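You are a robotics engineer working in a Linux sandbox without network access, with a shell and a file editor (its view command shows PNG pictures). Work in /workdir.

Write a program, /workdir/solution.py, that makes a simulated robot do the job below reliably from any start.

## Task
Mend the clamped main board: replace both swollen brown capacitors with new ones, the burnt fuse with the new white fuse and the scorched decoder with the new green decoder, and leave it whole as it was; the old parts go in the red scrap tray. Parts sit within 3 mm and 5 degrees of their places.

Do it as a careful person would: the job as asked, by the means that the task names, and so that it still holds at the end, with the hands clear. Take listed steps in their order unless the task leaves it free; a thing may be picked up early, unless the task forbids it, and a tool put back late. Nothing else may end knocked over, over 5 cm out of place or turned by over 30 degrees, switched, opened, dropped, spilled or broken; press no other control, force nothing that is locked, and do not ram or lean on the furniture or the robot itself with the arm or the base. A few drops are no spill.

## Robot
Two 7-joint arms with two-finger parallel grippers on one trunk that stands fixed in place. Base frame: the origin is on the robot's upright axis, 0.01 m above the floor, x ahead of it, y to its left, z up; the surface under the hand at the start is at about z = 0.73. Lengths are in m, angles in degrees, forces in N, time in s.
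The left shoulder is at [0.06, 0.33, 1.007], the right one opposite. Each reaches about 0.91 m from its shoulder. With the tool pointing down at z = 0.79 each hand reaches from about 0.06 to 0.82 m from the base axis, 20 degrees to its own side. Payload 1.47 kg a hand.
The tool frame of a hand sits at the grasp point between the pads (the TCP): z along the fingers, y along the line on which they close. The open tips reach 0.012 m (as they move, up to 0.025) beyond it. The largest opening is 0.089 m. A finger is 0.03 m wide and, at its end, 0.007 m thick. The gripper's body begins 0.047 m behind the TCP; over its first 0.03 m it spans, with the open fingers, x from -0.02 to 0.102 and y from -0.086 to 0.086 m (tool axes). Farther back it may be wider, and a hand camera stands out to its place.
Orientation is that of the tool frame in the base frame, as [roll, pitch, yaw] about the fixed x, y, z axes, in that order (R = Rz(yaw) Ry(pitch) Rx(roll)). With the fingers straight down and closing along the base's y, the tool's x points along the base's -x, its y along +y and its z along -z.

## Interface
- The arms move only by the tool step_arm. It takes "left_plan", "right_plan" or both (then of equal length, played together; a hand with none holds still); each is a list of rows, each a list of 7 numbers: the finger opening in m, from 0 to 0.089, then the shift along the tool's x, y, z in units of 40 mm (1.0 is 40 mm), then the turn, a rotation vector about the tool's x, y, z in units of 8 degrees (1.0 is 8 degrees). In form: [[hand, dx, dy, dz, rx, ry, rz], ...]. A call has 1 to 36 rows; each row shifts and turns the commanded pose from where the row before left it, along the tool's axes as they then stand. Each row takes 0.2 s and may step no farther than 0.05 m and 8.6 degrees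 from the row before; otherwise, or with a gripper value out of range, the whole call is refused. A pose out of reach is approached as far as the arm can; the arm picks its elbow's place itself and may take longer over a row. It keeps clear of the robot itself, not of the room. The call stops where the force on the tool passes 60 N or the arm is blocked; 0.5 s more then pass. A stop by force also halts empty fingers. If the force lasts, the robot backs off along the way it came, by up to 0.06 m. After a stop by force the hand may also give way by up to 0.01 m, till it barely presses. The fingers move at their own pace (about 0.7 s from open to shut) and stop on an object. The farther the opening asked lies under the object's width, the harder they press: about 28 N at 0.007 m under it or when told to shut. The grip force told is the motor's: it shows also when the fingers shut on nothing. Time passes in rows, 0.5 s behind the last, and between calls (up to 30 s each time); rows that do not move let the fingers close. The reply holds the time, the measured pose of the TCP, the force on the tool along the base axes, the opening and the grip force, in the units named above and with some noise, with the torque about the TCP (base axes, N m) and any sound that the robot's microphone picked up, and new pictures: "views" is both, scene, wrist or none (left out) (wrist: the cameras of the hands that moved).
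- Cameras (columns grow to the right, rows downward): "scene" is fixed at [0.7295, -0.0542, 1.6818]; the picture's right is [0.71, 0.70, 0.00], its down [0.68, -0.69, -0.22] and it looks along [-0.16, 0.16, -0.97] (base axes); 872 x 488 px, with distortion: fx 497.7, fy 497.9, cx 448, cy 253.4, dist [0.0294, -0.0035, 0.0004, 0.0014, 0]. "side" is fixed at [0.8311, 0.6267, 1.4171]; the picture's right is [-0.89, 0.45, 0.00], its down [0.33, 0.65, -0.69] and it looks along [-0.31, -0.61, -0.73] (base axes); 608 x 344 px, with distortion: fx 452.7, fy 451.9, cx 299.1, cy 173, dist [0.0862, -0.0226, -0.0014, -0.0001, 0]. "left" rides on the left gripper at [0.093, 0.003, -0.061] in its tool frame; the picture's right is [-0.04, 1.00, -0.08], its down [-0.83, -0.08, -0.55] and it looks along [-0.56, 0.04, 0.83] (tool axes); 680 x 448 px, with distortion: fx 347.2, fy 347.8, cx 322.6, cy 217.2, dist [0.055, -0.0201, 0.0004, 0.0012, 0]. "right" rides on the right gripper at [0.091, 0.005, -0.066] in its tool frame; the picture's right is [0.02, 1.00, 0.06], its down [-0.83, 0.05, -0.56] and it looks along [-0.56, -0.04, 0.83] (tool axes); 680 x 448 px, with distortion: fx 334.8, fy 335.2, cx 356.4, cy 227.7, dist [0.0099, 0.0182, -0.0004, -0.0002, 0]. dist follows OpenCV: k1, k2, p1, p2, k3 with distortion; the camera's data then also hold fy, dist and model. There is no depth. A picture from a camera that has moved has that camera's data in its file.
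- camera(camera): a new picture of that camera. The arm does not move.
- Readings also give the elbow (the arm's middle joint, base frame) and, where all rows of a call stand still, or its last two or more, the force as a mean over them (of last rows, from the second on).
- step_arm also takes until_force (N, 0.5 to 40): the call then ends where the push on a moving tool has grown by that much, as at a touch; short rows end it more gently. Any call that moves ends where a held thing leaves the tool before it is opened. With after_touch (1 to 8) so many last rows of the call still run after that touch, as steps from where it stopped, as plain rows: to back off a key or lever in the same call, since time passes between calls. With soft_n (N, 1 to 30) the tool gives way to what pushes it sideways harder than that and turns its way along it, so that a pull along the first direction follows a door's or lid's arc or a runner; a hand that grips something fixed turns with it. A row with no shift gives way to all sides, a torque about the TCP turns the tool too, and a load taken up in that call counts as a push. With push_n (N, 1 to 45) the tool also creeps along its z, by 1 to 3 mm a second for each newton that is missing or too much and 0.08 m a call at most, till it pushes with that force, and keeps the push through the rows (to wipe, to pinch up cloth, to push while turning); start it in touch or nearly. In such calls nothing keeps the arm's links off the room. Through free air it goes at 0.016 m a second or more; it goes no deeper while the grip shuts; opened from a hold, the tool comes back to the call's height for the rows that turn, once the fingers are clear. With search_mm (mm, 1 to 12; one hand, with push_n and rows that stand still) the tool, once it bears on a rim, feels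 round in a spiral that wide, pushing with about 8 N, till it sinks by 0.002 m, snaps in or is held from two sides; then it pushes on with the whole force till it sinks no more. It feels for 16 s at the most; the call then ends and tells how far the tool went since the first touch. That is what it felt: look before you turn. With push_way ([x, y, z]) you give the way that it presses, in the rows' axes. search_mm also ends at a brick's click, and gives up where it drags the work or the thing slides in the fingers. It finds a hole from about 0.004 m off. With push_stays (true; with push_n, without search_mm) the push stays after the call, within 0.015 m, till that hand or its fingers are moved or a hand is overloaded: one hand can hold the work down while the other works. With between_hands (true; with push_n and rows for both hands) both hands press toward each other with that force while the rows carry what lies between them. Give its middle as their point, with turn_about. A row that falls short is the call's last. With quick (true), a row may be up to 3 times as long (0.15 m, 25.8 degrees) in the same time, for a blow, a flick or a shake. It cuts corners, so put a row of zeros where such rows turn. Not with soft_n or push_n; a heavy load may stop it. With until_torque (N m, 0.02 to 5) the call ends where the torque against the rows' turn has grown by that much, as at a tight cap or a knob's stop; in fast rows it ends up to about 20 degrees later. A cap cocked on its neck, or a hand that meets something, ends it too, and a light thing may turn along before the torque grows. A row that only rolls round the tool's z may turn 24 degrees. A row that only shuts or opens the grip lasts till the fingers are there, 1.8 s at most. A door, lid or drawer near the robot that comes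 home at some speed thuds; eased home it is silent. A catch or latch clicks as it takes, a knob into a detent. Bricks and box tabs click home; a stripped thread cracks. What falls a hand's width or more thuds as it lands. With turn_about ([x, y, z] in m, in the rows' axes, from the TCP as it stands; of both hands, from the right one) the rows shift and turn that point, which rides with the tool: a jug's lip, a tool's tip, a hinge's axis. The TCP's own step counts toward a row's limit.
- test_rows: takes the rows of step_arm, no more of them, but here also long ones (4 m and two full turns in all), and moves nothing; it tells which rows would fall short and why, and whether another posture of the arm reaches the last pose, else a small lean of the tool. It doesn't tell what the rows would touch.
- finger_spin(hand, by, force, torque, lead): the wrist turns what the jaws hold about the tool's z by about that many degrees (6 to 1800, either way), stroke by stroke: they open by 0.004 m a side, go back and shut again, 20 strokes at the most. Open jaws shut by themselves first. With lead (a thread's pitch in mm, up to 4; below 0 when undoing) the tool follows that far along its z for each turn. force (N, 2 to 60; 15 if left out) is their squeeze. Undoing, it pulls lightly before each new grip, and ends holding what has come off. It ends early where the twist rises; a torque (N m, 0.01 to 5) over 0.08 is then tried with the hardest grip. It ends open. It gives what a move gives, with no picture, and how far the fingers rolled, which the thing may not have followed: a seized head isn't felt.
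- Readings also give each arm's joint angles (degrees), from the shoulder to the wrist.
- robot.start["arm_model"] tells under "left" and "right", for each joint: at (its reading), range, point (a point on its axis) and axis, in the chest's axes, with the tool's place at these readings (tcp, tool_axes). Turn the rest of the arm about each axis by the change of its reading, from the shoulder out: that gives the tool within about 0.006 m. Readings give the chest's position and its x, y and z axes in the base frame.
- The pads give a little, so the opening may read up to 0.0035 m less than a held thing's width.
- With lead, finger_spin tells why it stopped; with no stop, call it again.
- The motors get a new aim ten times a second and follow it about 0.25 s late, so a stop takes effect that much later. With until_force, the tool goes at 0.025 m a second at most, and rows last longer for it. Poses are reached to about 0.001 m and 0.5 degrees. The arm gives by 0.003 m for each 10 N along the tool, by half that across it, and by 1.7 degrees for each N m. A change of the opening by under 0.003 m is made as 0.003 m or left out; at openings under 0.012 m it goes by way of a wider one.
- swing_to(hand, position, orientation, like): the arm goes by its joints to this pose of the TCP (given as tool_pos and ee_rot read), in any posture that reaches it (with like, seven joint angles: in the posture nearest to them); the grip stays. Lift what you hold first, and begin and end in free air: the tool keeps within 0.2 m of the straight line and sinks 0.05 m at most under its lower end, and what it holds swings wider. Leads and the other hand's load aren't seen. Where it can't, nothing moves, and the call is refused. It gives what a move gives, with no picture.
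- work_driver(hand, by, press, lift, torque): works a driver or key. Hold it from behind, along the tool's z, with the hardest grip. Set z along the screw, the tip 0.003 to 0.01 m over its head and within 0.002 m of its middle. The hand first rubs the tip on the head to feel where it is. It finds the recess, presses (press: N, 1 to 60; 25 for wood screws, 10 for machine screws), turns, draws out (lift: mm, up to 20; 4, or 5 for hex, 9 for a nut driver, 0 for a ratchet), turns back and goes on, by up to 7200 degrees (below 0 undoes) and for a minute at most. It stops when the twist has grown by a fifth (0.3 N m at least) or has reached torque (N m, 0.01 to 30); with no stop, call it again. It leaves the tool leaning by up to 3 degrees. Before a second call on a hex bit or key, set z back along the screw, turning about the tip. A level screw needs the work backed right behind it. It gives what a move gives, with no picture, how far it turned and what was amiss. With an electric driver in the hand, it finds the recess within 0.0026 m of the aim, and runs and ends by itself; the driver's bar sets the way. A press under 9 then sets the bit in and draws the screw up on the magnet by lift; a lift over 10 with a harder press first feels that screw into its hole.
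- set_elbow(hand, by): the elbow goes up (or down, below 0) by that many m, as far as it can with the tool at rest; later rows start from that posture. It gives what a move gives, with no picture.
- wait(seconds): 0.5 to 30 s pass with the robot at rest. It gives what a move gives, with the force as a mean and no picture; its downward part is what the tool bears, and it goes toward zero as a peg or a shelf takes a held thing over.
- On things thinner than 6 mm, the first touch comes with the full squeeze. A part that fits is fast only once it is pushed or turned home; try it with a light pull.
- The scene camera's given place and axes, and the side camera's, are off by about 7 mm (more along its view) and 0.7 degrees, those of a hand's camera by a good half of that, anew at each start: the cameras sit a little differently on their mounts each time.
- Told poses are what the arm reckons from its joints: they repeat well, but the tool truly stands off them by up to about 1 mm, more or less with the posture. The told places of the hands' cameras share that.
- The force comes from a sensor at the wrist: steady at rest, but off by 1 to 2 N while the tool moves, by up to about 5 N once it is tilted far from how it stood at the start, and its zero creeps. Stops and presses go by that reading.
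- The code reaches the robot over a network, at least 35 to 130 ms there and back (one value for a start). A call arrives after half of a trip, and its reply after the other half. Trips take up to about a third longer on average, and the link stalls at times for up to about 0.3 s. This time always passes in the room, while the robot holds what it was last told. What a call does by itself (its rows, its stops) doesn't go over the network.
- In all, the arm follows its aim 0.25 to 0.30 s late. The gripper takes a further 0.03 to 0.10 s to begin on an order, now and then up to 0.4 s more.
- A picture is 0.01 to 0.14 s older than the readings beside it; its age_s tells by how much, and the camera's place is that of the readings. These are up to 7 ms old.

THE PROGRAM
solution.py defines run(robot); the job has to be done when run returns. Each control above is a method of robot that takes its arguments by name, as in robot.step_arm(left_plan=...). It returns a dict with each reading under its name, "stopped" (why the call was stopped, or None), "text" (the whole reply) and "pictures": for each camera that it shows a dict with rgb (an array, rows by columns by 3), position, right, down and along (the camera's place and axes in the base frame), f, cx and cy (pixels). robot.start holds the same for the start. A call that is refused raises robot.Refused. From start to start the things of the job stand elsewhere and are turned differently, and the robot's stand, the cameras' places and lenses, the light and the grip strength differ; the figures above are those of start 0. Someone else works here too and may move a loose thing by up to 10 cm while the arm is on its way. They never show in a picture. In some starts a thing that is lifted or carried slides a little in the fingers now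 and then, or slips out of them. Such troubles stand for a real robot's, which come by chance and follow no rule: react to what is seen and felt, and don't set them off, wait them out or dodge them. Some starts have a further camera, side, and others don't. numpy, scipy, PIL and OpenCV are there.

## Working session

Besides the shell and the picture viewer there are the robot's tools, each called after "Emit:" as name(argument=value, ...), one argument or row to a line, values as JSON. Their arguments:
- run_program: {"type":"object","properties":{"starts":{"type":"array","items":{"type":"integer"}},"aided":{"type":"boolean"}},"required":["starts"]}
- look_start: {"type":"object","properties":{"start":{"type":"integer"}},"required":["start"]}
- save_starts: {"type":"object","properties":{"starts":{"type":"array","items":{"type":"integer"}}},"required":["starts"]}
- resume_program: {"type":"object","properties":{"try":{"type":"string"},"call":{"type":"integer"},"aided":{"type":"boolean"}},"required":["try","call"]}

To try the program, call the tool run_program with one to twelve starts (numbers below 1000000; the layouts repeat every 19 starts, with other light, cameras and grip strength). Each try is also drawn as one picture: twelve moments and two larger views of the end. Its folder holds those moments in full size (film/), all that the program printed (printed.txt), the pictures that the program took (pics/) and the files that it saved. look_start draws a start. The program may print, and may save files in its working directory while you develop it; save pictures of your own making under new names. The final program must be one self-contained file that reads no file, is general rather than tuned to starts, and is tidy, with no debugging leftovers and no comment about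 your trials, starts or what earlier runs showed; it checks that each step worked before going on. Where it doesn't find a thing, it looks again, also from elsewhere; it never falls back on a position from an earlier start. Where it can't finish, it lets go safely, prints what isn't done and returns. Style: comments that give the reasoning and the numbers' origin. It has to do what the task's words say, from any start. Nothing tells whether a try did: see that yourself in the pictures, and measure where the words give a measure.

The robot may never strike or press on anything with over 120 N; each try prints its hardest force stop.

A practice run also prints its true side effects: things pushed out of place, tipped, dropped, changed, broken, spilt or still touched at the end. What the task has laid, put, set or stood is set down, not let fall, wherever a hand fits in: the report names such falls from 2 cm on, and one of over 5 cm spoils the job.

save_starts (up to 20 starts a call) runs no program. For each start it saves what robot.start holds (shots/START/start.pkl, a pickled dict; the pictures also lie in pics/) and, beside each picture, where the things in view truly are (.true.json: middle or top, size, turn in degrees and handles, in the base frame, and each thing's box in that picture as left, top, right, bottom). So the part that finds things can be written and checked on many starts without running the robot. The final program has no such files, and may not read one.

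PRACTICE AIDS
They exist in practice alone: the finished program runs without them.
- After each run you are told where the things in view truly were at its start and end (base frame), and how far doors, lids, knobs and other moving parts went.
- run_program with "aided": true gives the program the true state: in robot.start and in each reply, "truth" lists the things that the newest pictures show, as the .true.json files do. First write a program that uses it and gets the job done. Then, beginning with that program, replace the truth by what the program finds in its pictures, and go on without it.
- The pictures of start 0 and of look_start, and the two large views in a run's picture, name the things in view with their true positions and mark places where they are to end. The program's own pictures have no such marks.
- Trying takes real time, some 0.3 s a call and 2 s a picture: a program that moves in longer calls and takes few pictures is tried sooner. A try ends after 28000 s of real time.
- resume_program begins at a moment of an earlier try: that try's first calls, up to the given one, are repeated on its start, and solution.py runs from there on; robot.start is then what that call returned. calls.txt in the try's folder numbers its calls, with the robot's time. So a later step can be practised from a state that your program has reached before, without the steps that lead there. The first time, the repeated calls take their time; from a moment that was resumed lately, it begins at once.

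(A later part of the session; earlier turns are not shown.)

```bash
cd /workdir && cat src/d_job.py
```

```text
# ---------------------------------------------------------------- moving about and looking

HOVER = 0.045       # clears the tallest parts on the board, which stand 37 mm high
ROOM = 0.02         # what a travelling arm keeps free round itself
DETOURS = ((0, 0), (0.03, 0.02), (0, 0.07), (0.06, 0.04), (0.02, 0.14), (0.1, 0.08), (0.16, 0.14))     # up, aside
PLAY = 0.014        # open fingers leave 7 mm on each side of a part


class OutOfSight(Failed):
    """No hand gets its camera over a place."""


class Workplace:
    """The two arms over the bench: getting about, and finding where things are."""

    def __init__(self, robot):
        self.robot, self.bench, self.heard = robot, Bench(), set()
        self.arms = [Arm(robot, name, self.heard) for name in ("left", "right")]
        self.stock = None       # a picture from before the present step, and the board's pose in it
        self.blocked = []       # poses that a hand could not get to, because its fingers met something

    def other(self, arm):
        return self.arms[arm is self.arms[0]]

    def nearest(self, point):
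        return min(self.arms, key=lambda arm: np.linalg.norm(point - arm.shoulder))

    def was_blocked(self, t):
        return any(np.less(apart(t, blocked), (3 * MM, 8)).all() for blocked in self.blocked)

    def load_boxes(self, arm):
        return [arm.load.box(arm.at @ arm.held, self.bench.k)] if arm.load else []

    def skin(self, arm):
        """Points on a hand and on what it holds, in the tool's frame."""
        load = [arm.load.box(arm.held, self.bench.k).surface(0.008)] if arm.load else []
        return np.vstack([hand_skin(round(arm.width, 3)), *load])

    def park(self, arm):
        """Out of the cameras' way and the other arm's: in front of its shoulder, a hand's length up."""
        place = pose(pointing_down(0), (0.35, arm.side * 0.38, 0.97))
        if apart(arm.aim, place)[0] > 0.01:
            self.travel(arm, place, alone=False)

    def room(self, arm, postures):
        """How far an arm in these postures stays from the things on the bench, and from the other arm."""
        other, skin = self.other(arm), self.skin(arm)
        tools, bones = zip(*map(arm.bones, postures))
        skin, bones = np.vstack([apply(t, skin) for t in tools]), np.vstack(bones)
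        low = skin[skin[:, 2] < self.bench.level(0) + 0.06]
        near = skin[np.linalg.norm(skin - apply(other.at, -0.1 * Z), axis=1) < 0.25]
        hand, links = hand_boxes(other.at, other.width) + self.load_boxes(other), other.bones(other.joints)[1]
        return np.array([min(box.distance(low).min(initial=1) for box in self.bench.obstacles()),
                         min(*(box.distance(near).min(initial=1) for box in hand),
                             *(box.distance(bones).min() - arm.RADIUS for box in hand),
                             cdist(skin, links).min() - arm.RADIUS, cdist(bones, links).min() - 2 * arm.RADIUS)])

    def lack(self, arm, postures, wanted=ROOM):
        """By how much an arm in these postures has less room than is wanted."""
        return np.maximum(wanted - self.room(arm, postures), 0).sum()

    def exits(self, arm, t, joints):
        """The ways from a pose into free air, as (length, lack of room, poses, last posture). Each
        rises, fully or just off the work, and then goes on upward and to the arm's own side."""
        lift = max(0, self.bench.level(0) + HOVER + ROOM - apply(t, self.skin(arm))[:, 2].min())
        home = unit((arm.shoulder + 0.3 * X - t[:3, 3]) * [1, 1, 0])
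        wanted = np.minimum(self.room(arm, [joints]) - 2 * MM, ROOM)
        for first, (higher, aside) in itertools.product(sorted({lift, min(lift, 0.012)}, reverse=True), DETOURS):
            poses = [shift(first * Z) @ t, shift((lift + higher) * Z + aside * home) @ t]
            corner, last = (arm.solve(target, joints) for target in poses)
            if corner is not None and last is not None and min(corner[3], last[3]) > 35:      # elbow not straight
                postures = [(joints + corner) / 2, *np.linspace(corner, last, 4)]
                yield higher + aside, self.lack(arm, postures, wanted), poses, last

    def travel(self, arm, target, alone=True):
        """Go to a pose in free air: up, across by the joints, and down, by the shortest way that has
        room; a millimetre of room is worth 5 cm of way. Unless both hands work together, the other parks."""
        if alone:
            self.park(self.other(arm))
        here, there, joints = arm.solve(arm.aim, arm.joints), arm.solve(target, arm.joints), arm.posture(target)
        if joints is None:
            raise Failed("a place is out of the %s arm's reach" % arm.name)
        if here is None:
            here = arm.joints
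        near = np.less(apart(arm.aim, target), (0.15, 25)).all()
        if near and arm.at_ease(there) and not self.lack(arm, np.linspace(here, there, 6), 4 * MM):
            arm.move(target)
            return
        ups = [*self.exits(arm, arm.aim, here), (0.5, 0, [arm.aim], here)]       # a stretched arm cannot rise
        downs = [*self.exits(arm, target, joints), (0.5, 0, [target], joints)]
        ways = sorted(((a[0] + b[0] + 50 * (a[1] + b[1]), a, b) for a in ups for b in downs), key=lambda way: way[0])
        best = (50 * 1.5 * ROOM, None, None)
        for cost, up, down in ways[:60]:
            if cost < best[0]:
                cost += 50 * self.lack(arm, np.linspace(up[3], down[3], 12)[1:-1])
                best = min(best, (cost, up, down), key=lambda way: way[0])
        _, up, down = best
        if up is None:
            raise NoWay("no way was found for the %s arm" % arm.name)
        if apart(arm.aim, up[2][-1])[0] > 4 * MM:
            arm.move(*up[2])
        arm.swing(down[2][-1], down[3])
        if apart(arm.aim, target)[0] > 0.1 * MM:
            arm.move(down[2][0], target)

    def look(self, arm=None):
        """A picture from a hand's camera, or from the scene camera. The former also tells where the
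        hand has come to rest since its last readings."""
        name = arm.name if arm else "scene"
        picture = self.robot.camera(camera=name)["pictures"][name]
        if arm:
            arm.at = View(picture).t @ inverse(arm.eye)
        hands = [box for a in self.arms for box in hand_boxes(a.at, a.width)[:-2 if a is arm else None]]
        return View(picture, hands, arm.eye_correction if arm else np.zeros(6))

    def look_at(self, arm, point, distance, yaw=0, tilt=34):
        """A picture with the point a little above its middle, clear of the fingers. At a tilt of 34
        degrees the camera looks straight down. What is too far or near for that is viewed at a slant,
        and what lies right under the shoulder with the hand turned round."""
        boxes = self.bench.obstacles()
        for yaws in (yaw * np.array([1, 0.7, 0.4, 0]), (70, -70, 140, -140)):
            for slant, turned, farther in itertools.product((0, -10, 10, -20, 20, -30, 30), yaws, (1, 1.2)):
                attitude = pointing_down(heading(point - arm.shoulder) + turned, tilt + slant)
                target = placed(attitude, apply(arm.eye, np.array([0, -0.15, 1]) * distance * farther), point)
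                if hand_clear(target, arm.width, boxes, 0.045 if arm.load else 0.02) and arm.reaches(target):
                    self.travel(arm, target)
                    return self.look(arm)
        raise OutOfSight("a place could not be viewed")

    def watch(self, arm, point):
        """Post the other hand so that its camera sees a point below this hand from the side, where
        this hand's own camera cannot tell near from high. If it cannot get there, one camera has to do."""
        watcher, options = self.other(arm), []
        boxes = self.bench.obstacles() + hand_boxes(arm.at, arm.width)
        busy = boxes + [box for z in (-0.02, 0.03) for box in hand_boxes(shift(z * Z) @ arm.at, arm.width + PLAY)]
        sides = unit([0.75 * Z + side * arm.at[:3, 1] for side in (-1, 1)])       # just under the hand's links
        attitudes = itertools.product(range(-90, 91, 30), (-15, 10, 35, 60), (0, 25, -25, 45, -45))
        for (yaw, tilt, roll), aside, distance in itertools.product(attitudes, (0, 0.45, -0.45), (0.17, 0.2, 0.24)):
            attitude = pointing_down(heading(point - watcher.shoulder) + yaw, tilt, roll)
            t = placed(attitude, apply(watcher.eye, unit([aside, -0.25, 1]) * distance), point)
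            eye = apply(t, watcher.eye[:3, 3])
            askew = np.arccos((sides @ unit(eye - point)).max())
            options.append((2 * askew + watcher.strain(t) + 8 * distance + abs(roll) / 200, t, eye))
        posts = (t for _, t, eye in sorted(options, key=lambda option: option[0])
                 if not any(box.widened(4 * MM).between(eye, point) for box in boxes if box.distance(point) > 6 * MM)
                 and hand_clear(t, watcher.width, busy, ROOM) and watcher.reaches(t)
                 and self.room(watcher, [watcher.posture(t)])[1] > 2 * ROOM)
        for t in itertools.islice(posts, 0, 15, 3):
            with suppress(Failed):
                self.travel(watcher, t, alone=False)
                return

    def spot_board(self, view, middle, half):
        """Take the board's rough place from the biggest green rectangle in a view, if there is one.
        The grey cover and the brown capacitors tell its ends apart."""
        bench = self.bench
        points = grid(shift([*middle[:2], bench.level(0)]), half, half, 0.004)
        rgb, seen = view.ground(points)
        score, t = best_rectangles(ramp(green(rgb), 0.3, 0.6) * seen, points, np.ptp(bench.PLATE, axis=0)[:2] * bench.k,
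                                   angles=range(0, 180, 3))[0]
        if score < 0.4:
            return False
        tops = [grid(shift(seat.place + seat.old.size[2] / 2 * Z), *seat.old.size[:2] / 2, 0.003).reshape(-1, 3)
                for seat in (*bench.capacitors, bench.cover)]
        tops, both_ways = np.vstack(tops) * bench.k, (t, t @ turn(Z, 180))
        if bench.board_print is None:
            bench.board = min(both_ways, key=lambda t: green(view.colours(view.project(apply(t, tops)))).mean())
        else:
            bench.board = min(both_ways, key=lambda t: apart(t, bench.board)[1])
        return True

    def find_board(self, arm):
        """Find the board roughly and give a picture of it from above."""
        ahead = np.array([0.6, 0, self.bench.level(0)])      # the middle of what both arms reach
        for first_look in (self.look, lambda: self.look_at(arm, ahead, 0.38)):
            if self.spot_board(first_look(), ahead, 0.4):
                view = self.look_at(arm, self.bench.board[:3, 3], 0.27)
                if self.spot_board(view, self.bench.board[:3, 3], 0.2):
                    return view
        raise Failed("the main board was not found")

    def calibrate(self, arm):
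        """Find how the camera truly sits on a hand, together with the board's pose and scale: the
        hand's own fingers and the board's outline must fit in pictures from all sides."""
        bench, shots = self.bench, []
        for distance, yaw, tilt, opening in ((0.21, -80, 34, 0.02), (0.2, -30, 5, 0.05), (0.21, 0, 55, OPEN),
                                             (0.2, 30, 10, 0.02), (0.21, 80, 34, OPEN)):
            arm.set_grip(opening)
            shots.append((self.look_at(arm, bench.board[:3, 3], distance, yaw, tilt), arm.at, arm.width))
        correction = np.zeros(6)

        def corrected(view, place):
            return lambda x: view.t @ inverse(view.t @ nudge(correction + x[:6])) @ place(x)

        def board(x):
            return bench.board @ nudge([*x[6:9], 0, 0, x[9]])

        fingers = [Finger(view, width, side, corrected(view, lambda x, at=at: at))
                   for view, at, width in shots for side in (-1, 1)]
        plates = [Outline(view, bench.PLATE, green, corrected(view, lambda x: scaled(board(x), bench.k + x[10])))
                  for view, _, _ in shots]
        correction = fit(fingers, (4, 4, 6, 0.3, 0.3, 0.3), (24, 12, 6, 3, 2))[0]
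        x, support = fit(plates, (*[0.001] * 6, 10, 10, 10, 3, 0.04), (40, 30, 20, 12, 6, 3, 2))
        if support < 0.4:
            raise Failed("the %s camera's pictures of the board do not agree" % arm.name)
        bench.board, bench.k = board(x), bench.k + x[10]
        x = fit(fingers + plates, (4, 4, 6, 0.5, 0.5, 0.5, 3, 3, 3, 1, 0.02), (6, 3, 2, 2))[0]
        arm.eye_correction, bench.board, bench.k = correction + x[:6], board(x), bench.k + x[10]
        for view, _, _ in shots:
            view.t = view.t @ nudge(arm.eye_correction)
        return [(view, scaled(bench.board, bench.k)) for view, _, _ in shots]

    def overview(self, arm, x=0.07, y=0.18):
        """A wide picture of the bench, so far beyond the board and to this arm's side of it."""
        middle = self.bench.board[:3, 3] + [x, y * arm.side, 0]
        return self.look_at(arm, middle, 0.36, -heading(middle - arm.shoulder), 40)

    def find_tray(self, views):
        """Take the tray's pose and size from the red box in these views."""
        bench = self.bench
        points = grid(shift([*bench.board[:2, 3], bench.level(bench.MAT_TOP)]), 0.3, 0.5, 0.004)
        rgb, seen = map(np.array, zip(*(view.ground(points) for view in views)))
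        size = bench.TRAY * bench.k if bench.tray is None else bench.tray_size
        score, t = best_rectangles((red(rgb) * seen).sum(0) / np.maximum(seen.sum(0), 1), points, 2 * size[:2],
                                   angles=range(0, 180, 5))[0]
        solid = Box(pose(), size * [-1, -1, 0], size).corners()
        view = min(views, key=lambda view: apart(view.t, t)[0])      # it tapers, so only from above is it a box
        x, support = fit([Outline(view, solid, red, lambda x: t @ nudge(x) @ np.diag([1 + x[6], 1 + x[7], 1, 1]), 0.3)],
                         (8, 8, 0.5, 0.1, 0.1, 5, 0.05, 0.05), (15, 8, 4, 3))
        if score < 0.3 or support < 0.35:
            raise Failed("the scrap tray was not found")
        bench.tray, bench.tray_size = t @ nudge(x), size * [1 + x[6], 1 + x[7], 1]

    def look_at_tray(self):
        """Bring the tray's pose up to date. Gives a level map of its floor, and where that is free."""
        bench = self.bench
        for distance in (0.26, 0.36):
            view = self.look_at(self.nearest(bench.tray[:3, 3]), bench.tray[:3, 3], distance)
            with suppress(Failed):
                self.find_tray([view])
                points = grid(bench.tray @ shift(3 * MM * Z), *bench.tray_size[:2] - 6 * MM, 0.003)
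                rgb, seen = view.ground(points)
                return points, ndimage.binary_closing(np.pad(resembles(rgb, rgb[seen]) & seen, 2, "edge"))[2:-2, 2:-2]
        raise Failed("the scrap tray was not found again")

    def look_at_table(self, arm, sideways=0.05):
        """Gives a level map of the table in front of the mat, where both arms reach easily, and where it is free."""
< truncated lines 250-690 >
... grip) for arm in self.arms for grip in kind.ready_grips(t, bench.k)
                           if fitters[self.other(arm) if kind.prongs else arm]]
            for arm, grip in options:
                fitter = self.other(arm) if kind.prongs else arm
                grip.cost += fitters[fitter][0].cost + fitter.strain(bench.seated(seat) @ fitters[fitter][0].t)
            return self.choose_grip((arm, grip) for arm, grip in options if arm.strain(grip.t) < most_strain)

        arm = self.fetch(kind, self.find(kind), ready)
        return self.hand_over(arm, seat) if kind.prongs else arm

    def measure_held(self, arm, views, slack, keyed=True, also=()):
        """Find how a part sits in a hand; the pads leave it free mainly in their plane. Edges are
        sought near by only, for the socket below has stronger ones; while the fit is poor, other
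        guesses are tried. The first view is the hand's own, and the other arm's may disagree by the
        slack in mm. Gives the part's pose as each view has it, or None."""
        kind, k, fits = arm.load, self.bench.k, []
        slides = [moved(arm.held, (x, 0, z, 0, pivot, 0)) for x, z, pivot in SLIDES]
        guesses = (arm.held, *(inverse(arm.at) @ t for t in also), *slides)
        for held, first_reaches in itertools.product(guesses, ((5, 4), (12, 8, 5))):
            places = [lambda x, other=other: shift(x[6:] * MM * other) @ arm.at @ moved(held, x) for other in (0, 1)]
            outlines = []
            for view, place in zip(views, places):
                outlines += kind.outlines(view, place, k) + keyed * kind.marks(view, place, arm.at @ held, k)
            x, support = fit(outlines, (2, 0.3, 2, 2, 4, 1.5, slack, slack, slack), (*first_reaches, 3, 2, 2))
            distance, angle = apart(arm.held, moved(held, x))       # the farther it must have slid, the less likely
            doubt = min(0.015 * distance / MM + 0.008 * angle, 0.15)
            doubt += sum(kind.doubt(view, place(x), k) for view, place in zip(views, places))
            fits.append((support - doubt, [place(x) for place in places]))
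            if fits[-1][0] > 0.87:
                break
        support, poses = max(fits, key=lambda found: found[0])
        if support < 0.4:
            return None
        arm.held = inverse(arm.at) @ poses[0]
        return poses

    def measure_offered(self, giver, views):
        """Find how the part sits in the hand that offers it, and which way round. The taker's view,
        if there is one yet, shows its top, which leaves only quarter turns to choose from. Gives the
        pose as the taker sees it."""
        kind, k, top_seen = giver.load, self.bench.k, len(views) > 1
        poses = self.measure_held(giver, views, 1, top_seen)
        if poses is None:
            raise Failed("the %s does not sit in the fingers as it should" % kind.name)
        rolled = kind.roll(views[1], poses[1], k) if top_seen else pose()
        sightings = [(view, t @ rolled) for view, t in zip(views, poses)]
        turned = rolled @ key_turn(kind, sightings, k, 90 if top_seen else 10)
        giver.held = giver.held @ turned
        return poses[-1] @ turned

    def meeting_pose(self, giver):
        """Where a hand offers a part: low over the bare table, leaning so that the hands form a V."""
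        return pose(pointing_down(90 * giver.side, -45), (0.43, 0, self.bench.level(0) + 0.09))

    def hand_over(self, giver, seat):
        """The other hand takes the part by its top, in a grip that suits the seat."""
        taker, kind = self.other(giver), giver.load
        self.travel(giver, self.meeting_pose(giver))
        part = self.measure_offered(giver, [self.look(giver)])
        boxes = [box.widened(MM) for box in hand_boxes(giver.at, giver.width)]

        def deepest(grip):
            """The grip, drawn back as far as the giver's fingers make necessary, or None."""
            drawn_back = (grip.on(part @ shift(back * MM * Z)) for back in range(6))
            return next((grip for grip in drawn_back if grip.clear(boxes, PLAY)), None)

        def before(grip):
            return part @ shift(0.05 * Z) @ grip.t

        def best_grip():
            for grip in self.seat_grips(taker, seat):
                if (deepest(grip) and taker.reaches(before(grip))
                        and taker.at_ease(taker.solve(deepest(grip).t, taker.posture(before(grip))))):
                    return grip
            raise Failed("the %s cannot be handed over as it is held" % kind.name)

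        grip = best_grip()
        taker.set_grip(grip.width + PLAY)
        self.travel(taker, before(grip), alone=False)
        part = self.measure_offered(giver, [self.look(giver), self.look(taker)])
        grip = best_grip()
        if apart(taker.aim, before(grip))[1] > 20:      # the part is rolled otherwise than it first seemed
            self.travel(taker, before(grip), alone=False)
        grip = deepest(grip)
        taker.move(shift(0.02 * part[:3, 2]) @ grip.t)
        try:
            if taker.approach(shift(2 * MM * part[:3, 2]) @ grip.t):
                raise Failed("the fingers bumped into the %s" % kind.name)
            taker.settle(taker.aim)         # pads that close off its middle would cant it
            taker.move(grip.t)
            taker.close_on(kind, part, grip.width)
            giver.set_grip(OPEN)
        finally:
            taker.move(taker.aim @ shift(-0.05 * Z))
        return taker

    def sight(self, arm, seat):
        """Measure the held part against the board in both hands' cameras. Each picture shows both,
        so the errors of the arms and cameras drop out, and a slide in the fingers is noticed. The
        seat may also have set the part upright."""
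        views = [self.look(arm), self.look(self.other(arm))]
        for count in (2, 1):
            if self.register(seat, *views[:count]):
                t, seated = arm.at @ arm.held, self.bench.seated(seat)
                upright = [frame(Z, t[:3, 1], seated[:3, 3] + height * MM * Z) for height in (3, 7)]
                poses = self.measure_held(arm, views[:count], 0.1, also=upright * int(t[2, 3] < seated[2, 3] + 9 * MM))
                if poses:
                    arm.held = arm.held @ arm.load.roll(views[0], poses[0], self.bench.k)
                return

    def set_in(self, arm, seat):
        """Bring the held part down into its seat and press, until it snaps home or starts to slide in
        the fingers. The mouths guide it from 1.2 mm off. If it has not entered, or a side load has made
        the seat push it out again, it is lifted, measured anew and tried again."""
        bench, kind = self.bench, seat.new
        places = [shift(seat.place * bench.k) @ turn(Z, yaw) for yaw in ((0, 180) if kind is FUSE else (0,))]
        foot, entry = kind.solid[:, 2].min() * bench.k * Z, kind.entry * bench.k * MM

        def hand(place):
            return bench.board @ place @ inverse(arm.held)

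        def offset():
            """The part's height over its home, its foot's distance to the side, and its lean."""
            off = inverse(bench.board @ place) @ arm.at @ arm.held
            return off[2, 3], np.linalg.norm(apply(off, foot)[:2]), apart(off, pose())[1]

        place = min(places, key=lambda place: arm.strain(hand(place)) - 9 * arm.reaches(hand(place)))
        self.park(self.other(arm))
        self.hover(arm, seat, place @ inverse(arm.held))
        arm.settle(shift(0.015 * Z) @ hand(place))
        self.other(arm).set_grip(OPEN)
        self.watch(arm, apply(arm.at @ arm.held, foot))
        for _ in range(2 if kind is FUSE else 4):       # each vain push moves a fuse in the fingers' corner
            self.sight(arm, seat)
            arm.settle(shift(0.01 * Z) @ hand(place))
            self.heard.clear()
            if arm.touch(-0.013 * Z):
                arm.push_in(hand(place)[:3, 3], MM, entry)
                arm.relax()
                if "snap" in self.heard:
                    return
                self.sight(arm, seat)
                height, aside, lean = offset()
                if height < entry and aside < 1.3 * MM and lean < 8:
                    if kind.prongs and lean > 2:     # it snaps home only upright, so it is turned about its foot
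                        upright = placed(hand(place), apply(arm.held, foot), apply(arm.at @ arm.held, foot))
                        arm.move(upright, loaded=True)
                        arm.relax()
                    if offset()[0] < height + 1.2 * MM:
                        return
            arm.move_by(0.013 * Z, step=0.004)
        raise Failed("the %s did not go in" % kind.name)

    def press_home(self, arm, seat):
        """Press on the top of a part that stands in its seat, with the shut fingers: flat, or if the
        hand leans, with their lower corner."""
        bench, kind = self.bench, seat.new
        tilt = 10 * round(np.degrees(np.arcsin(arm.aim[2, 0])) / 10)
        top = placed(pointing_down(heading(arm.aim[:3, 0]), tilt), lowest_point(0, tilt),
                     apply(bench.seated(seat), kind.size[2] * bench.k / 2 * Z))
        arm.set_grip(0)
        arm.settle(shift(0.011 * Z) @ top)
        if not arm.touch(-0.015 * Z):
            seat.holds = None
            raise Slipped(kind, top)
        arm.push_in(top[:3, 3], 4 * MM)
        for force in (32, 39, 47):      # a push fit takes up to about 42 N
            if "snap" not in self.heard and arm.at[2, 3] > top[2, 3] - 4 * MM:
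                arm.press(force)
        arm.relax()
        arm.move(shift(0.03 * Z) @ top, step=0.012)

    def take_off(self, seat):
        """Take a part that is still needed out of its seat, and lay it on the table."""
        arm, plan = self.puller(seat)
        table = self.look_at_table(arm, 0.17)
        self.pull_out(arm, seat, *plan)
        self.set_aside(arm, table)

    def fit_new(self, seat):
        """Put the new part into a seat. One that stands in it but would not snap home is taken out again.
        A fuse may lie anywhere along its clips, so it is then laid out to be gripped by its very middle."""
        if self.found_in(seat, seat.new) and seat.new is FUSE:
            self.take_off(seat)
        if seat.holds:
            arm, plan = self.puller(seat)
            self.pull_out(arm, seat, *plan)
        else:
            arm = self.fetch_new(seat)
        self.heard.clear()
        seat.unsure = True
        try:
            self.set_in(arm, seat)
        except Failed as trouble:
            in_mouth = isinstance(trouble, Slipped) and apart(trouble.t, self.bench.seated(seat))[0] < 0.012
            if not in_mouth and "snap" not in self.heard:
                raise
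        seat.holds = seat.new
        arm.set_grip(arm.width + PLAY)
        arm.move_by(0.03 * Z, step=0.012)
        if "snap" not in self.heard:
            self.press_home(arm, seat)
        if "snap" not in self.heard:
            raise Failed("the %s did not snap home" % seat.new.name)

    def remove(self, seat):
        """Take the old part out of a seat, or up from where it has fallen, and lay it in the tray.
        Room for a part is always sought before it is taken, so that it can be carried low and straight."""
        bench, kind = self.bench, seat.old
        arm = self.nearest(bench.tray[:3, 3])
        try:
            t = None if self.found_in(seat, kind) else self.find(kind)
        except Failed:
            t, seat.holds = None, kind      # it is nowhere else, so the fingers try its seat
        floor = self.look_at_tray()
        if seat.holds:
            arm, plan = self.puller(seat, None if seat.tight else bench.tray[:3, 3])
            self.pull_out(arm, seat, *plan)
        elif bench.in_tray(t[:3, 3]):
            return
        else:
            self.fetch(kind, t, lambda t, *_: self.choose_grip((arm, grip) for grip in kind.any_grips(t, bench.k)))
        t = self.put_down(arm, *floor)
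        self.look_at_tray()
        if not bench.in_tray(t[:3, 3]):
            raise Failed("the %s has missed the tray" % kind.name)
        self.take_note(kind, t[:3, 3], 0.012)

    def uncover(self, seat):
        """Take the cover off and stand it on the table. One that has fallen is picked up and stood there, too."""
        if self.found_in(seat, COVER):
            self.take_off(seat)
        else:
            table = self.look_at_table(self.arms[1], 0)
            self.set_aside(self.fetch_new(seat), table)

    def let_go(self):
        """Take the hands out of the work, lay down what they hold, and park them."""
        bench = self.bench
        for arm in sorted(self.arms, key=lambda arm: not arm.load):
            with suppress(Failed):
                if arm.at[2, 3] < bench.level(0) + 0.06:
                    arm.move_by(0.02 * Z, step=0.005, loaded=True)
                    arm.aim = arm.at
        for arm in sorted(self.arms, key=lambda arm: bool(arm.load)) * 2:
            with suppress(Failed):
                if arm.load:
                    self.set_aside(arm, self.look_at_table(arm))
                self.park(arm)

    def attempt(self, step, *arguments):
        """Try a step up to seven times, clearing up after each mishap. True if it worked."""
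        for _ in range(7):
            try:
                if any(arm.load for arm in self.arms):
                    raise Failed("a hand could not lay down what it holds")
                step(*arguments)
                return True
            except (Failed, ValueError, cv2.error) as trouble:       # the last two: nothing to fit in a picture
                print("Trouble:", trouble)
                self.let_go()
        return False

    def mend(self):
        """Do the steps in the task's order, each only if those it rests on are done. Gives what is not done."""
        if not self.attempt(self.survey):
            return ["everything: the bench could not be made out"]
        bench, undone = self.bench, []

        def do(step, seat, what, possible=True):
            seat.unsure = False
            if not (possible and self.attempt(self.take_stock) and self.attempt(step, seat)):
                undone.append(what)

        def replace(seats, possible=True):
            for seat in seats:
                do(self.remove, seat, "scrapping the " + seat.old.name, possible)
            for seat in seats:
                do(self.fit_new, seat, "fitting the " + seat.new.name, not seat.holds)

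        replace(bench.capacitors)
        replace([bench.fuse])
        do(self.uncover, bench.cover, "setting the shield cover aside")
        uncovered = not bench.cover.holds
        replace([bench.decoder], uncovered)
        if uncovered:
            do(self.fit_new, bench.cover, "putting the shield cover back")
        return undone


def run(robot):
    repair = Repair(robot)
    undone = repair.mend()
    repair.let_go()
    print("Not done: " + "; ".join(undone) if undone else "The board is mended.")
```

```bash
cd /workdir && sed -n 248,480p src/d_job.py
```

```text
    def look_at_table(self, arm, sideways=0.05):
        """Gives a level map of the table in front of the mat, where both arms reach easily, and where it is free."""
        bench = self.bench
        line = np.linspace(0.35 * X, 0.48 * X, 14) + [0, sideways * arm.side, bench.level(bench.TABLE_TOP)]
        middle = line[np.abs(bench.off_mat(line) - 0.07).argmin()]
        view = self.look_at(arm, middle, 0.28)
        view.hands += self.load_boxes(arm)
        points = grid(shift(middle), 0.08, 0.14, 0.004)
        return points, ndimage.binary_closing(bench.bare(view, points)[1]) & (bench.off_mat(points) > 0)

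    def find_mat(self, views):
        """Take the mat's pose from its edges and from the pink holders on it."""
        bench = self.bench
        points = grid(shift([*bench.board[:2, 3], bench.level(bench.MAT_TOP)]), 0.25, 0.5, 0.004)
        standing = bench.fixtures() + [bench.tray_box()]
        rgb, seen = map(np.array, zip(*(view.ground(points, standing) for view in views)))
        likeness = ((cool(rgb) * seen).sum(0) + 0.007) / (seen.sum(0) + 0.01)       # what is hidden is likely mat
        size = np.multiply(bench.MAT[1][:2], 2 * bench.k * MM)
        _, t = best_rectangles(likeness, points, size, angles=range(50, 131, 2))[0]     # it lies along the table
        if apply(inverse(t), bench.tray[:3, 3])[0] < 0:
            t = t @ turn(Z, 180)

        def place(x):
            return scaled(t @ nudge(x), bench.k)

        edges = [Outline(view, block(*bench.MAT) * [1, 1, 0.02], cool, place, 0.5, standing) for view in views]
        t = t @ nudge(fit(edges, (15, 8, 0.05, 0.01, 0.01, 3), (20, 10, 5, 3))[0])
        holders = [Outline(view, block(*corners), red, place, 0.5) for view in views for corners in bench.HOLDERS]
        x, support = fit(edges + holders, (3, 3, 0.05, 0.01, 0.01, 1), (4, 3, 2))
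        if support < 0.3:
            raise Failed("the mat was not found")
        bench.mat = t @ nudge(x)

    def survey(self):
        """Learn the cameras' places, the board with its print, the tray and the mat."""
        bench = self.bench = Bench()
        for arm in self.arms:
            arm.eye_correction = np.zeros(6)
            self.park(arm)
        self.find_board(self.arms[0])
        sightings, overviews = [], []
        for arm in self.arms:
            sightings += self.calibrate(arm)
            overviews.append(self.overview(arm))
        bench.board[2, 3] = np.mean([t[2, 3] for _, t in sightings])
        bench.k = np.mean([t[2, 2] for _, t in sightings])
        bench.board_print = Print(sightings, 0.074, 0.044, bench.on_board())
        lid = shift(bench.cover.place + COVER.size[2] / 2 * Z)
        bench.cover_print = Print([(view, t @ lid) for view, t in sightings], *COVER.size[:2] / 2 - 2 * MM)
        self.find_tray(overviews)
        self.find_mat(overviews)
        for view in overviews:
            self.note_loose(view, view.t[:3, 3] + 0.35 * view.t[:3, 2], 0.33, 0.0014)

    def register(self, seat, *views):
        """Bring the board's pose up to date from its print in the first view, for it creeps on the
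        mat as it is worked on. The fit is best at the seat, and it takes in that arm's own error
        there. Each view's camera is then set so that it sees the board in just that pose."""
        bench, found = self.bench, []
        behind = bench.on_board() + [box for arm in self.arms for box in self.load_boxes(arm)]
        for view in views:
            rough = bench.board_print.search(view, scaled(bench.board, bench.k), 0.03, range(-10, 11, 2), behind)
            patches = Patches(view, bench.board_print, lambda x: rough @ nudge(x), seat.place, behind)
            x, support = fit([patches], (2.5, 2.5, 2, 0.5, 0.5, 2), (8, 3, 2))
            if support < 0.3:
                return False
            found.append(scaled(rough @ nudge(x), 1 / bench.k))
        foot = seat.place * [1, 1, 0] * bench.k
        bench.board = placed(turn(Z, heading(found[0][:3, 0])), foot, np.r_[apply(found[0], foot)[:2], bench.level(0)])
        for view, t in zip(views, found):
            view.t = bench.board @ inverse(t) @ view.t
        return True

    def hover(self, arm, seat, t):
        """Go over a pose that is given in the board's frame, look where the board is now, and give
        that pose in the base frame."""
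        bench = self.bench
        self.travel(arm, shift(HOVER * Z) @ bench.board @ t, alone=False)
        if not (self.register(seat, self.look(arm)) or self.register(seat, self.look_at(arm, bench.board[:3, 3], 0.22))
                or self.register(seat, self.find_board(arm))):
            raise Failed("the board's print was not recognised")
        if apart(arm.aim, shift(HOVER * Z) @ bench.board @ t)[0] > 5 * MM:
            self.travel(arm, shift(HOVER * Z) @ bench.board @ t, alone=False)
        return bench.board @ t

    def note_loose(self, view, middle, half, step):
        """Note the new parts that a view shows in a square, in place of those noted there before. A
        part that is not spotted again is struck off only if it should be in the middle of the view."""
        bench = self.bench
        found = [(kind, t) for _, kind, t in sorted(bench.spot_loose(view, middle, half, step), key=lambda f: -f[0])]

        def outdated(kind, t):
            inside = np.abs(t[:2, 3] - middle[:2]).max() < half / 2 and view.sees(t[None, :3, 3], bench.fixtures())[0]
            return kind in NEW_PARTS and (inside or any(apart(t, new)[0] < 0.015 for _, new in found))

        bench.loose = found + [entry for entry in bench.loose if not outdated(*entry)]

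    def take_note(self, kind, near, within):
        """Take the nearest part of a kind off the list of loose parts and give its pose, or None."""
        loose = self.bench.loose
        distance, index = min(((np.linalg.norm(t[:2, 3] - near[:2]), i) for i, (other, t) in enumerate(loose)
                               if other is kind), default=(np.inf, 0))
        return loose.pop(index)[1] if distance < within else None

    def look_along(self, arm, kind, t):
        """A list with a close-up that shows one end of a part, if one can be had. The end that is easier
        to reach is tried first, and the other if a finger hides some of the part."""
        middle = t[:3, 3] + 0.02 * unit((t[:3, 3] - arm.shoulder) * [1, 1, 0])
        along, points, views = 0.09 * kind.rest_frame(t)[:3, 0], apply(t, kind.solid * self.bench.k), []
        for end in sorted((along, -along), key=lambda end: abs(np.linalg.norm(middle + end - arm.shoulder) - 0.67)):
            with suppress(OutOfSight):
                views.append(self.look_at(arm, middle + end, 0.2))
                if views[-1].sees(points).all():
                    break
        return sorted(views, key=lambda view: view.sees(points).sum())[-1:]

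    def examine(self, kind, guess, by_colour=True):
        """The exact pose of a part that seems to lie at a guessed pose, from two close-ups, or None.
        It is also found if it has rolled on or has been moved."""
        bench, guess = self.bench, self.bench.laid_flat(kind, guess)
        place, arm = guess[:3, 3], self.nearest(guess[:3, 3])
        if arm.grip < OPEN:
            arm.set_grip(OPEN)
        view = self.look_at(arm, place, 0.2)
        if by_colour:
            self.note_loose(view, place, 0.13, 0.001)
            guesses = [self.take_note(kind, place, 0.12)]
            if guesses[0] is None:
                return None
        elif kind is COVER:
            guesses = [bench.spot_tumbled(view, guess)]
        else:
            guesses = [bench.spot_near(kind, view, guess), guess]
        views = [view, *self.look_along(arm, kind, guesses[0])]
        fits = [measure_loose(kind, views, guess, bench.k, bench.fixtures()) for guess in guesses]
        fits = [(t, support) for t, support in fits if support > 0.6 and (by_colour or bench.shows(kind, views, t))]
        if not fits:
            return None
        t = bench.settled(kind, views, *max(fits, key=lambda found: found[1]))
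        return t @ key_turn(kind, [(view, t) for view in views], bench.k) if kind.prongs else t

    def examine_cover(self, guess):
        """The pose of the cover near a guessed one, or None. It is known by the print on its top. If
        only its outline is found, it has tumbled over: its top faces down, or aside as in the guess."""
        bench, lid, t = self.bench, shift(COVER.size[2] / 2 * Z), guess
        for distance, within in ((0.2, 0.02), (0.28, 0.11), (0.2, 0.02)):
            t = bench.laid_flat(COVER, t)
            view = self.look_at(self.nearest(t[:3, 3]), t[:3, 3], distance)
            rough = bench.cover_print.search(view, scaled(t, bench.k) @ lid, within, range(0, 360, 4))
            x, support = fit([Patches(view, bench.cover_print, lambda x: rough @ nudge(x))],
                             (2.5, 2.5, 0.05, 0.05, 0.05, 4), (6, 3, 2))
            if support > (0.8 if distance < 0.25 else 0.5):
                t = scaled(rough @ nudge(x) @ inverse(lid), 1 / bench.k)
                if distance < 0.25:
                    return t
        t = self.examine(COVER, guess, by_colour=False)
        return t if t is None or t[:3, 2] @ (guess[:3, 2] - 3 * Z) > 0 else t @ turn(X, 180)

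    def found_in(self, seat, kind):
        """Whether a part is in its seat; after a mishap, a look has to tell. One that slips right above
        the seat falls back, and then stands loosely in its mouth, up to a prong's length higher. The
        board's print has edges all over, so the part must also hide the green board, or if it is green
        itself, its white socket."""
        if seat.holds or not seat.unsure:
            return bool(seat.holds)
        bench, is_green = self.bench, kind.tone is green
        arm = self.nearest(bench.seated(seat)[:3, 3])
        arm.set_grip(OPEN)
        views = [self.look_at(arm, bench.seated(seat)[:3, 3], 0.18, yaw, tilt) for yaw, tilt in ((-30, 45), (30, 10))]
        self.register(seat, *views)
        seated = bench.seated(seat)
        starts = [shift(height * MM * Z) @ seated for height in (0, 3, 6)]
        fits = [kind.refine(views, t, bench.k, bench.on_board(), (1, 1, 2, 3, 3, 3), (8, 5, 3, 2)) for t in starts]
        t, support = max(fits, key=lambda found: found[1])
        level = -kind.size[2] / 2 if is_green else kind.size[2] / 2 - 2 * MM
        patch = grid(shift(level * Z), *kind.size[:2] / 2 - 1.5 * MM, 0.5 * MM) * bench.k
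        for place in [seated] if is_green else [seated, t]:
            shares = [np.mean(green(view.colours(view.project(apply(place, patch)))) > 0.5) for view in views]
            if support > 0.55 and abs(max(shares) - is_green) < 0.3:        # glare may pale the green in one view
                seat.holds = kind
        return bool(seat.holds)

    def take_stock(self):
        """Keep a picture of the board and the tray, so that a part that falls later shows as a change."""
        view = self.overview(self.nearest(self.bench.tray[:3, 3]), 0.02, 0.08)
        self.register(self.bench.fuse, view)
        self.stock = view, self.bench.board

    def guesses(self, kind):
        """Where to look for a loose part, as (pose, whether its colour shows it there): where one
        was last seen, then where something has changed, then all over the bench."""
        bench, (left, right) = self.bench, self.arms
        new = kind in NEW_PARTS
        yield from [(t, new) for other, t in bench.loose if other is kind][:3]
        earlier = self.stock
        self.take_stock()
        view, self.stock = self.stock[0], earlier
        for t in bench.spot_fallen(kind, view, *earlier):
            yield t, new and not bench.cluttered(t[:3, 3])
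        for arm, x, y in ((left, 0.07, 0.18), (right, 0.07, 0.18), (left, -0.12, 0.05), (right, 0.14, -0.05)) * new:
            view = self.overview(arm, x, y)
            self.note_loose(view, view.t[:3, 3] + 0.35 * view.t[:3, 2], 0.33, 0.0014)
            yield from [(t, True) for other, t in bench.loose if other is kind][:3]

    def find(self, kind):
        """The exact pose of a loose part, which is taken off the list."""
        for guess, by_colour in self.guesses(kind):
            with suppress(OutOfSight):
                t = self.examine_cover(guess) if kind is COVER else self.examine(kind, guess, by_colour)
                if t is not None:
                    self.take_note(kind, t[:3, 3], 0.012 if kind in NEW_PARTS else 0.15)
                    return t
            self.take_note(kind, guess[:3, 3], MM)
        raise Failed("no %s was found" % kind.name)


# ---------------------------------------------------------------- the repair

SLIDES = ((0, -3, 0), (0, 3, 0), (3, 0, 0), (-3, 0, 0), (0, 0, 14), (0, 0, -14),       # in the pads: x, z in mm, turn
          (0, -7, 0), (4, -4, 0), (0, 7, 0), (4, 4, 0), (-4, -4, 0))


class Repair(Workplace):
    """The steps of the job."""

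    def seat_grips(self, arm, seat):
        """The grips with which an arm can work at a seat, in the part's frame, the best first."""
        bench = self.bench
        seated, boxes = bench.seated(seat), bench.obstacles(0.5 * MM, but=[seat])
        for grip in sorted(seat.new.seat_grips(bench.k), key=lambda grip: grip.cost + arm.strain(seated @ grip.t)):
            if grip.on(seated).clear(boxes, PLAY) and arm.reaches(shift((HOVER + 0.02) * Z) @ seated @ grip.t):
                yield grip
```

```bash
cd /workdir && sed -n 480,695p src/d_job.py
```

```text
    def plan_pull(self, arm, seat):
        """A grip on the seated part, and a pose in the board's frame in which the other hand's shut fingers
        hold the board down; or None. The closer they are to the part, the less it can lever the board up."""
        bench, helper = self.bench, self.other(arm)
        boxes, seated = bench.obstacles(2 * MM) + [bench.tray_box(2 * MM)], bench.seated(seat)
        foot = np.multiply(bench.CLAMP[0][1][:2], MM)
        ahead = (heading(bench.board[:3, 0]) + 45) % 90 - 45
        presses = []
        for x, y, lean in itertools.product(range(-70, 71, 10), range(-36, 37, 12), (55, 45, 30)):
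            spot = np.array([x, y, 0]) * MM
            lever = max(((foot + s * seat.place[:2]) / (foot + s * spot[:2])).max() for s in (-1, 1))
            t = placed(pointing_down(ahead, 0, -helper.side * lean), [0, -helper.side * 7 * MM, tip(0)],
                       apply(bench.board, spot * bench.k))
            on_own_side = (t[1, 3] - seated[1, 3]) * helper.side > 0
            if on_own_side and not self.was_blocked(t) and hand_clear(shift(MM * Z) @ t, 0, boxes):
                presses.append((2 * np.log(lever), t))
        grips = [(grip.cost + arm.strain(seated @ grip.t), grip) for grip in self.seat_grips(arm, seat)]
        pairs = sorted(itertools.product(grips, presses), key=lambda pair: pair[0][0] + pair[1][0])
        for (_, grip), (_, press) in pairs:
            hand = seated @ grip.t
            if (np.linalg.norm(apply(hand, -0.12 * Z) - apply(press, -0.12 * Z)) > 0.13     # the bodies, roughly
                    and hand_clear(hand, grip.width + PLAY, hand_boxes(press, 0), 0.01) and helper.reaches(press)):
                return grip, inverse(bench.board) @ press
        return None

    def puller(self, seat, point=None):
        """The arm that is to pull a part out, and its plan. That is the arm nearest to the point, or
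        with no point to the seat, provided that the other hand finds a place to hold the board."""
        nearest = self.nearest(self.bench.seated(seat)[:3, 3] if point is None else point)
        for arm in (nearest, self.other(nearest)):
            plan = self.plan_pull(arm, seat)
            if plan:
                return arm, plan
        raise Failed("the hands cannot both get at the %s" % seat.holds.name)

    def hold_down(self, helper, seat, press):
        """Press the board onto the mat with a hand's shut fingers, from a pose in the board's frame."""
        helper.set_grip(0)
        t = self.hover(helper, seat, press)
        if helper.approach(shift(6 * MM * Z) @ t):
            self.blocked.append(t)
            raise Failed("the %s hand met something over the board" % helper.name)
        if not helper.touch(-0.012 * Z):
            raise Failed("the board was not felt")
        for force in (12, 20):
            helper.bear(force)

    def pull_out(self, arm, seat, grip, press):
        """Pull a part straight up out of its seat, with a force that grows until it comes, while the
        other hand holds the board down. At full stretch an arm lifts little more than its payload;
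        when its force lags by three steps, it wiggles the part once, and then gives up."""
        bench, helper = self.bench, self.other(arm)
        self.park(arm)
        self.hold_down(helper, seat, press)
        arm.set_grip(grip.width + PLAY)
        arm.settle(self.hover(arm, seat, shift(seat.place * bench.k) @ grip.t))
        kind, seat.holds, seat.unsure = seat.holds, None, False     # if the fingers miss, the seat is empty
        arm.close_on(kind, bench.seated(seat), grip.width)
        seat.unsure = True
        self.heard.clear()
        start = arm.at

        def loose():
            return "pop" in self.heard or arm.at[2, 3] > start[2, 3] + 5 * MM

        for force in range(0, 49, 3):
            if force > 15:
                helper.press(min(1.3 * force, 50))
            arm.bear(-force)
            if loose() or force > 15 and -arm.pressure() < force - 9:
                break
        for last_resort in (arm.wiggle, arm.relax):
            if not loose():
                last_resort()
        if not loose():
            arm.set_grip(grip.width + PLAY)
            helper.relax()
            seat.holds, seat.tight = kind, True
            raise Failed("the %s did not come out" % kind.name)
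        arm.move(pose(start, [*start[:2, 3], arm.aim[2, 3]]), shift(HOVER * Z) @ start, step=0.008)
        helper.relax()
        self.park(helper)

    def put_down(self, arm, points, free, useful=lambda t: True):
        """Set the held part down where a level map has most room for it and the fingers, turned so
        that its pose is useful. Gives that pose."""
        bench, kind = self.bench, arm.load
        step, boxes = np.linalg.norm(points[0, 1] - points[0, 0]), bench.obstacles(2 * MM)
        axes = unit([points[0, 1] - points[0, 0], points[1, 0] - points[0, 0]])
        inside, outside = (ndimage.distance_transform_edt(mask) for mask in (np.pad(free, 1), ~np.pad(free, 1)))
        room = np.float32(inside - outside)[1:-1, 1:-1] * step
        part = kind.box(arm.held, bench.k).surface(step)
        shape = np.vstack([part, hand_skin(round(arm.width + PLAY, 3))]) - arm.held[:3, 3]
        options = []
        for spin in range(-180, 180, 20):
            attitude = turn(Z, spin) @ pose(arm.level)
            around, solid = apply(attitude, shape), apply(attitude @ pose(arm.held), kind.solid * bench.k)
            lowest = min(around[len(part):, 2].min(), solid[:, 2].min())
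            cells = np.int32(np.round(around[around[:, 2] < lowest + 0.025] @ axes.T / step))
            size = np.abs(cells).max()
            footprint = np.zeros((2 * size + 1,) * 2, np.uint8)
            footprint[cells[:, 1] + size, cells[:, 0] + size] = 1
            merit = (np.minimum(cv2.erode(room, footprint), 0.03)
                     - 0.03 * np.linalg.norm(points - points.mean((0, 1)), axis=-1))
            for index in np.argsort(-merit, axis=None)[:60:10]:
                t = placed(attitude, arm.held[:3, 3], points.reshape(-1, 3)[index] - lowest * Z)
                options.append((merit.flat[index] - 0.008 * (arm.strain(t) + abs(spin) / 180), t))
        possible = (t for _, t in sorted(options, key=lambda option: -option[0])
                    if hand_clear(shift(2 * MM * Z) @ t, arm.width + PLAY, boxes) and arm.reaches(t)
                    and arm.reaches(shift(HOVER * Z) @ t))
        best = next(possible, None)
        if best is None:
            raise Failed("there is no room to put the %s down" % kind.name)
        t = next((t for t in itertools.chain([best], possible) if useful(t @ arm.held)), best)
        self.travel(arm, shift(HOVER * Z) @ t)
        if not arm.approach(shift(8 * MM * Z) @ t) and not arm.touch(-HOVER * Z):
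            raise Failed("no ground was felt under the %s" % kind.name)
        if arm.at[2, 3] > t[2, 3] + 0.018:
            raise Failed("something lies in the way of the %s" % kind.name)
        arm.bear(0.5)
        t = arm.at @ arm.held
        bench.loose.insert(0, (kind, t))
        for opening in arm.width + np.array([0.3, 1]) * PLAY:       # a round part comes to rest between the fingers
            arm.set_grip(opening)
        arm.move_by(HOVER * Z, step=0.015)
        return t

    def set_aside(self, arm, table, useful=lambda t: True):
        """Lay the held part on the table. If it did not lie flat, it is leant over to settle on another face."""
        if arm.load.flatness(arm.level @ arm.held) < 0.7:
            arm.level = max(leans(arm.level), key=lambda t: arm.load.flatness(t @ arm.held))
        self.put_down(arm, *table, useful)

    def choose_grip(self, options, last_resort=False):
        """The cheapest (arm, grip) that is free and within reach and has not failed before, and the
        fingers' play; or None. In a tight place, less play and a smaller margin have to do."""
        options = sorted(options, key=lambda option: option[1].cost + option[0].strain(option[1].t))
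        for margin, play in ((3 * MM, PLAY), (2 * MM, 8 * MM), (0.5 * MM, 5 * MM))[:2 + last_resort]:
            boxes = self.bench.obstacles(margin)
            for arm, grip in options:
                if (grip.clear(boxes, play) and arm.reaches(grip.t) and arm.reaches(shift(HOVER * grip.up()) @ grip.t)
                        and not self.was_blocked(grip.t)):
                    return arm, grip, play
        return None

    def pick_up(self, kind, t, arm, grip, play):
        """Lift a loose part from pose t. The fingers feel their way down, for it may have been moved.
        So thin a part as a fuse needs the tips right on the ground, so for that they feel on to it."""
        bench, up = self.bench, grip.up()
        bench.loose.insert(0, (kind, t))
        arm.set_grip(grip.width + play)
        self.travel(arm, shift(HOVER * up) @ grip.t)
        now, support = kind.refine([self.look(arm)], t, bench.k, bench.fixtures(), (0.7, 0.7, 0.7, 0.1, 0.1, 2))
        if support > 0.4:
            grip, t = grip.on(now @ inverse(t)), now
        above = kind.footprint[2] * bench.k + 4 * MM
        met = arm.approach(shift(above * up) @ grip.t)
        if not met:
            arm.settle(arm.aim)
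            met = arm.touch(-up * (above + 2 * MM * isinstance(kind, Fuse)))
        if met:
            short = (arm.at[:3, 3] - grip.t[:3, 3]) @ up
            arm.bear(0)
            arm.move_by(up * max(tip(grip.width) - tip(arm.grip) + 0.5 * MM, 0))
            if short > 2.5 * MM:
                self.blocked.append(grip.t)
                raise Failed("the fingers met something beside the %s" % kind.name)
        arm.close_on(kind, t, grip.width)
        rest = kind.rest_frame(t)       # if it leant on something, it is not to be put down like that
        arm.level = turn(Z, heading(rest[:3, 0])) @ inverse(rest) @ arm.at
        bench.loose.pop(0)
        arm.move_by(HOVER * Z, step=0.01)

    def fetch(self, kind, t, ready):
        """Pick up a loose part from pose t with a grip that ready(pose) chooses, and give that arm. A
        part that lies too far, too close to something or the wrong way round is first laid out."""
        for _ in range(4):
            choice = ready(t)
            if choice:
                self.pick_up(kind, t, *choice)
                return choice[0]
            for places, skews in itertools.product((5, 17), ((0,), (-12, 12), (-25, 25))):
                grips = kind.any_grips(t, self.bench.k, skews, places)
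                choice = self.choose_grip(itertools.product(self.arms, grips), last_resort=True)
                if choice:
                    break
            else:
                break
            table = self.look_at_table(choice[0])
            self.pick_up(kind, t, *choice)
            self.set_aside(choice[0], table, lambda t: kind.flatness(t) < 0.98 or ready(t, 0.6))
            t = self.find(kind)
        self.bench.loose.append((kind, t))
        raise Failed("the %s cannot be gripped where it lies" % kind.name)

    def fetch_new(self, seat):
        """Pick up the part for a seat, in a grip from which it can be fitted, and give that arm."""
        bench, kind = self.bench, seat.new
        fitters = {arm: list(itertools.islice(self.seat_grips(arm, seat), 4)) for arm in self.arms}
        if not any(fitters.values()):
            raise Failed("no hand can get at the seat of the %s" % kind.name)

        def ready(t, most_strain=2.0):
            """The best way to lift the part from pose t, counting the work of the hand that will fit it."""
            if kind.flatness(t) < 0.7:
                return None
            if kind is COVER:
                options = [(arm, grip.on(t)) for arm in self.arms for grip in fitters[arm]]
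            else:
                options = [(arm, grip) for arm in self.arms for grip in kind.ready_grips(t, bench.k)
                           if fitters[self.other(arm) if kind.prongs else arm]]
            for arm, grip in options:
                fitter = self.other(arm) if kind.prongs else arm
                grip.cost += fitters[fitter][0].cost + fitter.strain(bench.seated(seat) @ fitters[fitter][0].t)
            return self.choose_grip((arm, grip) for arm, grip in options if arm.strain(grip.t) < most_strain)
```

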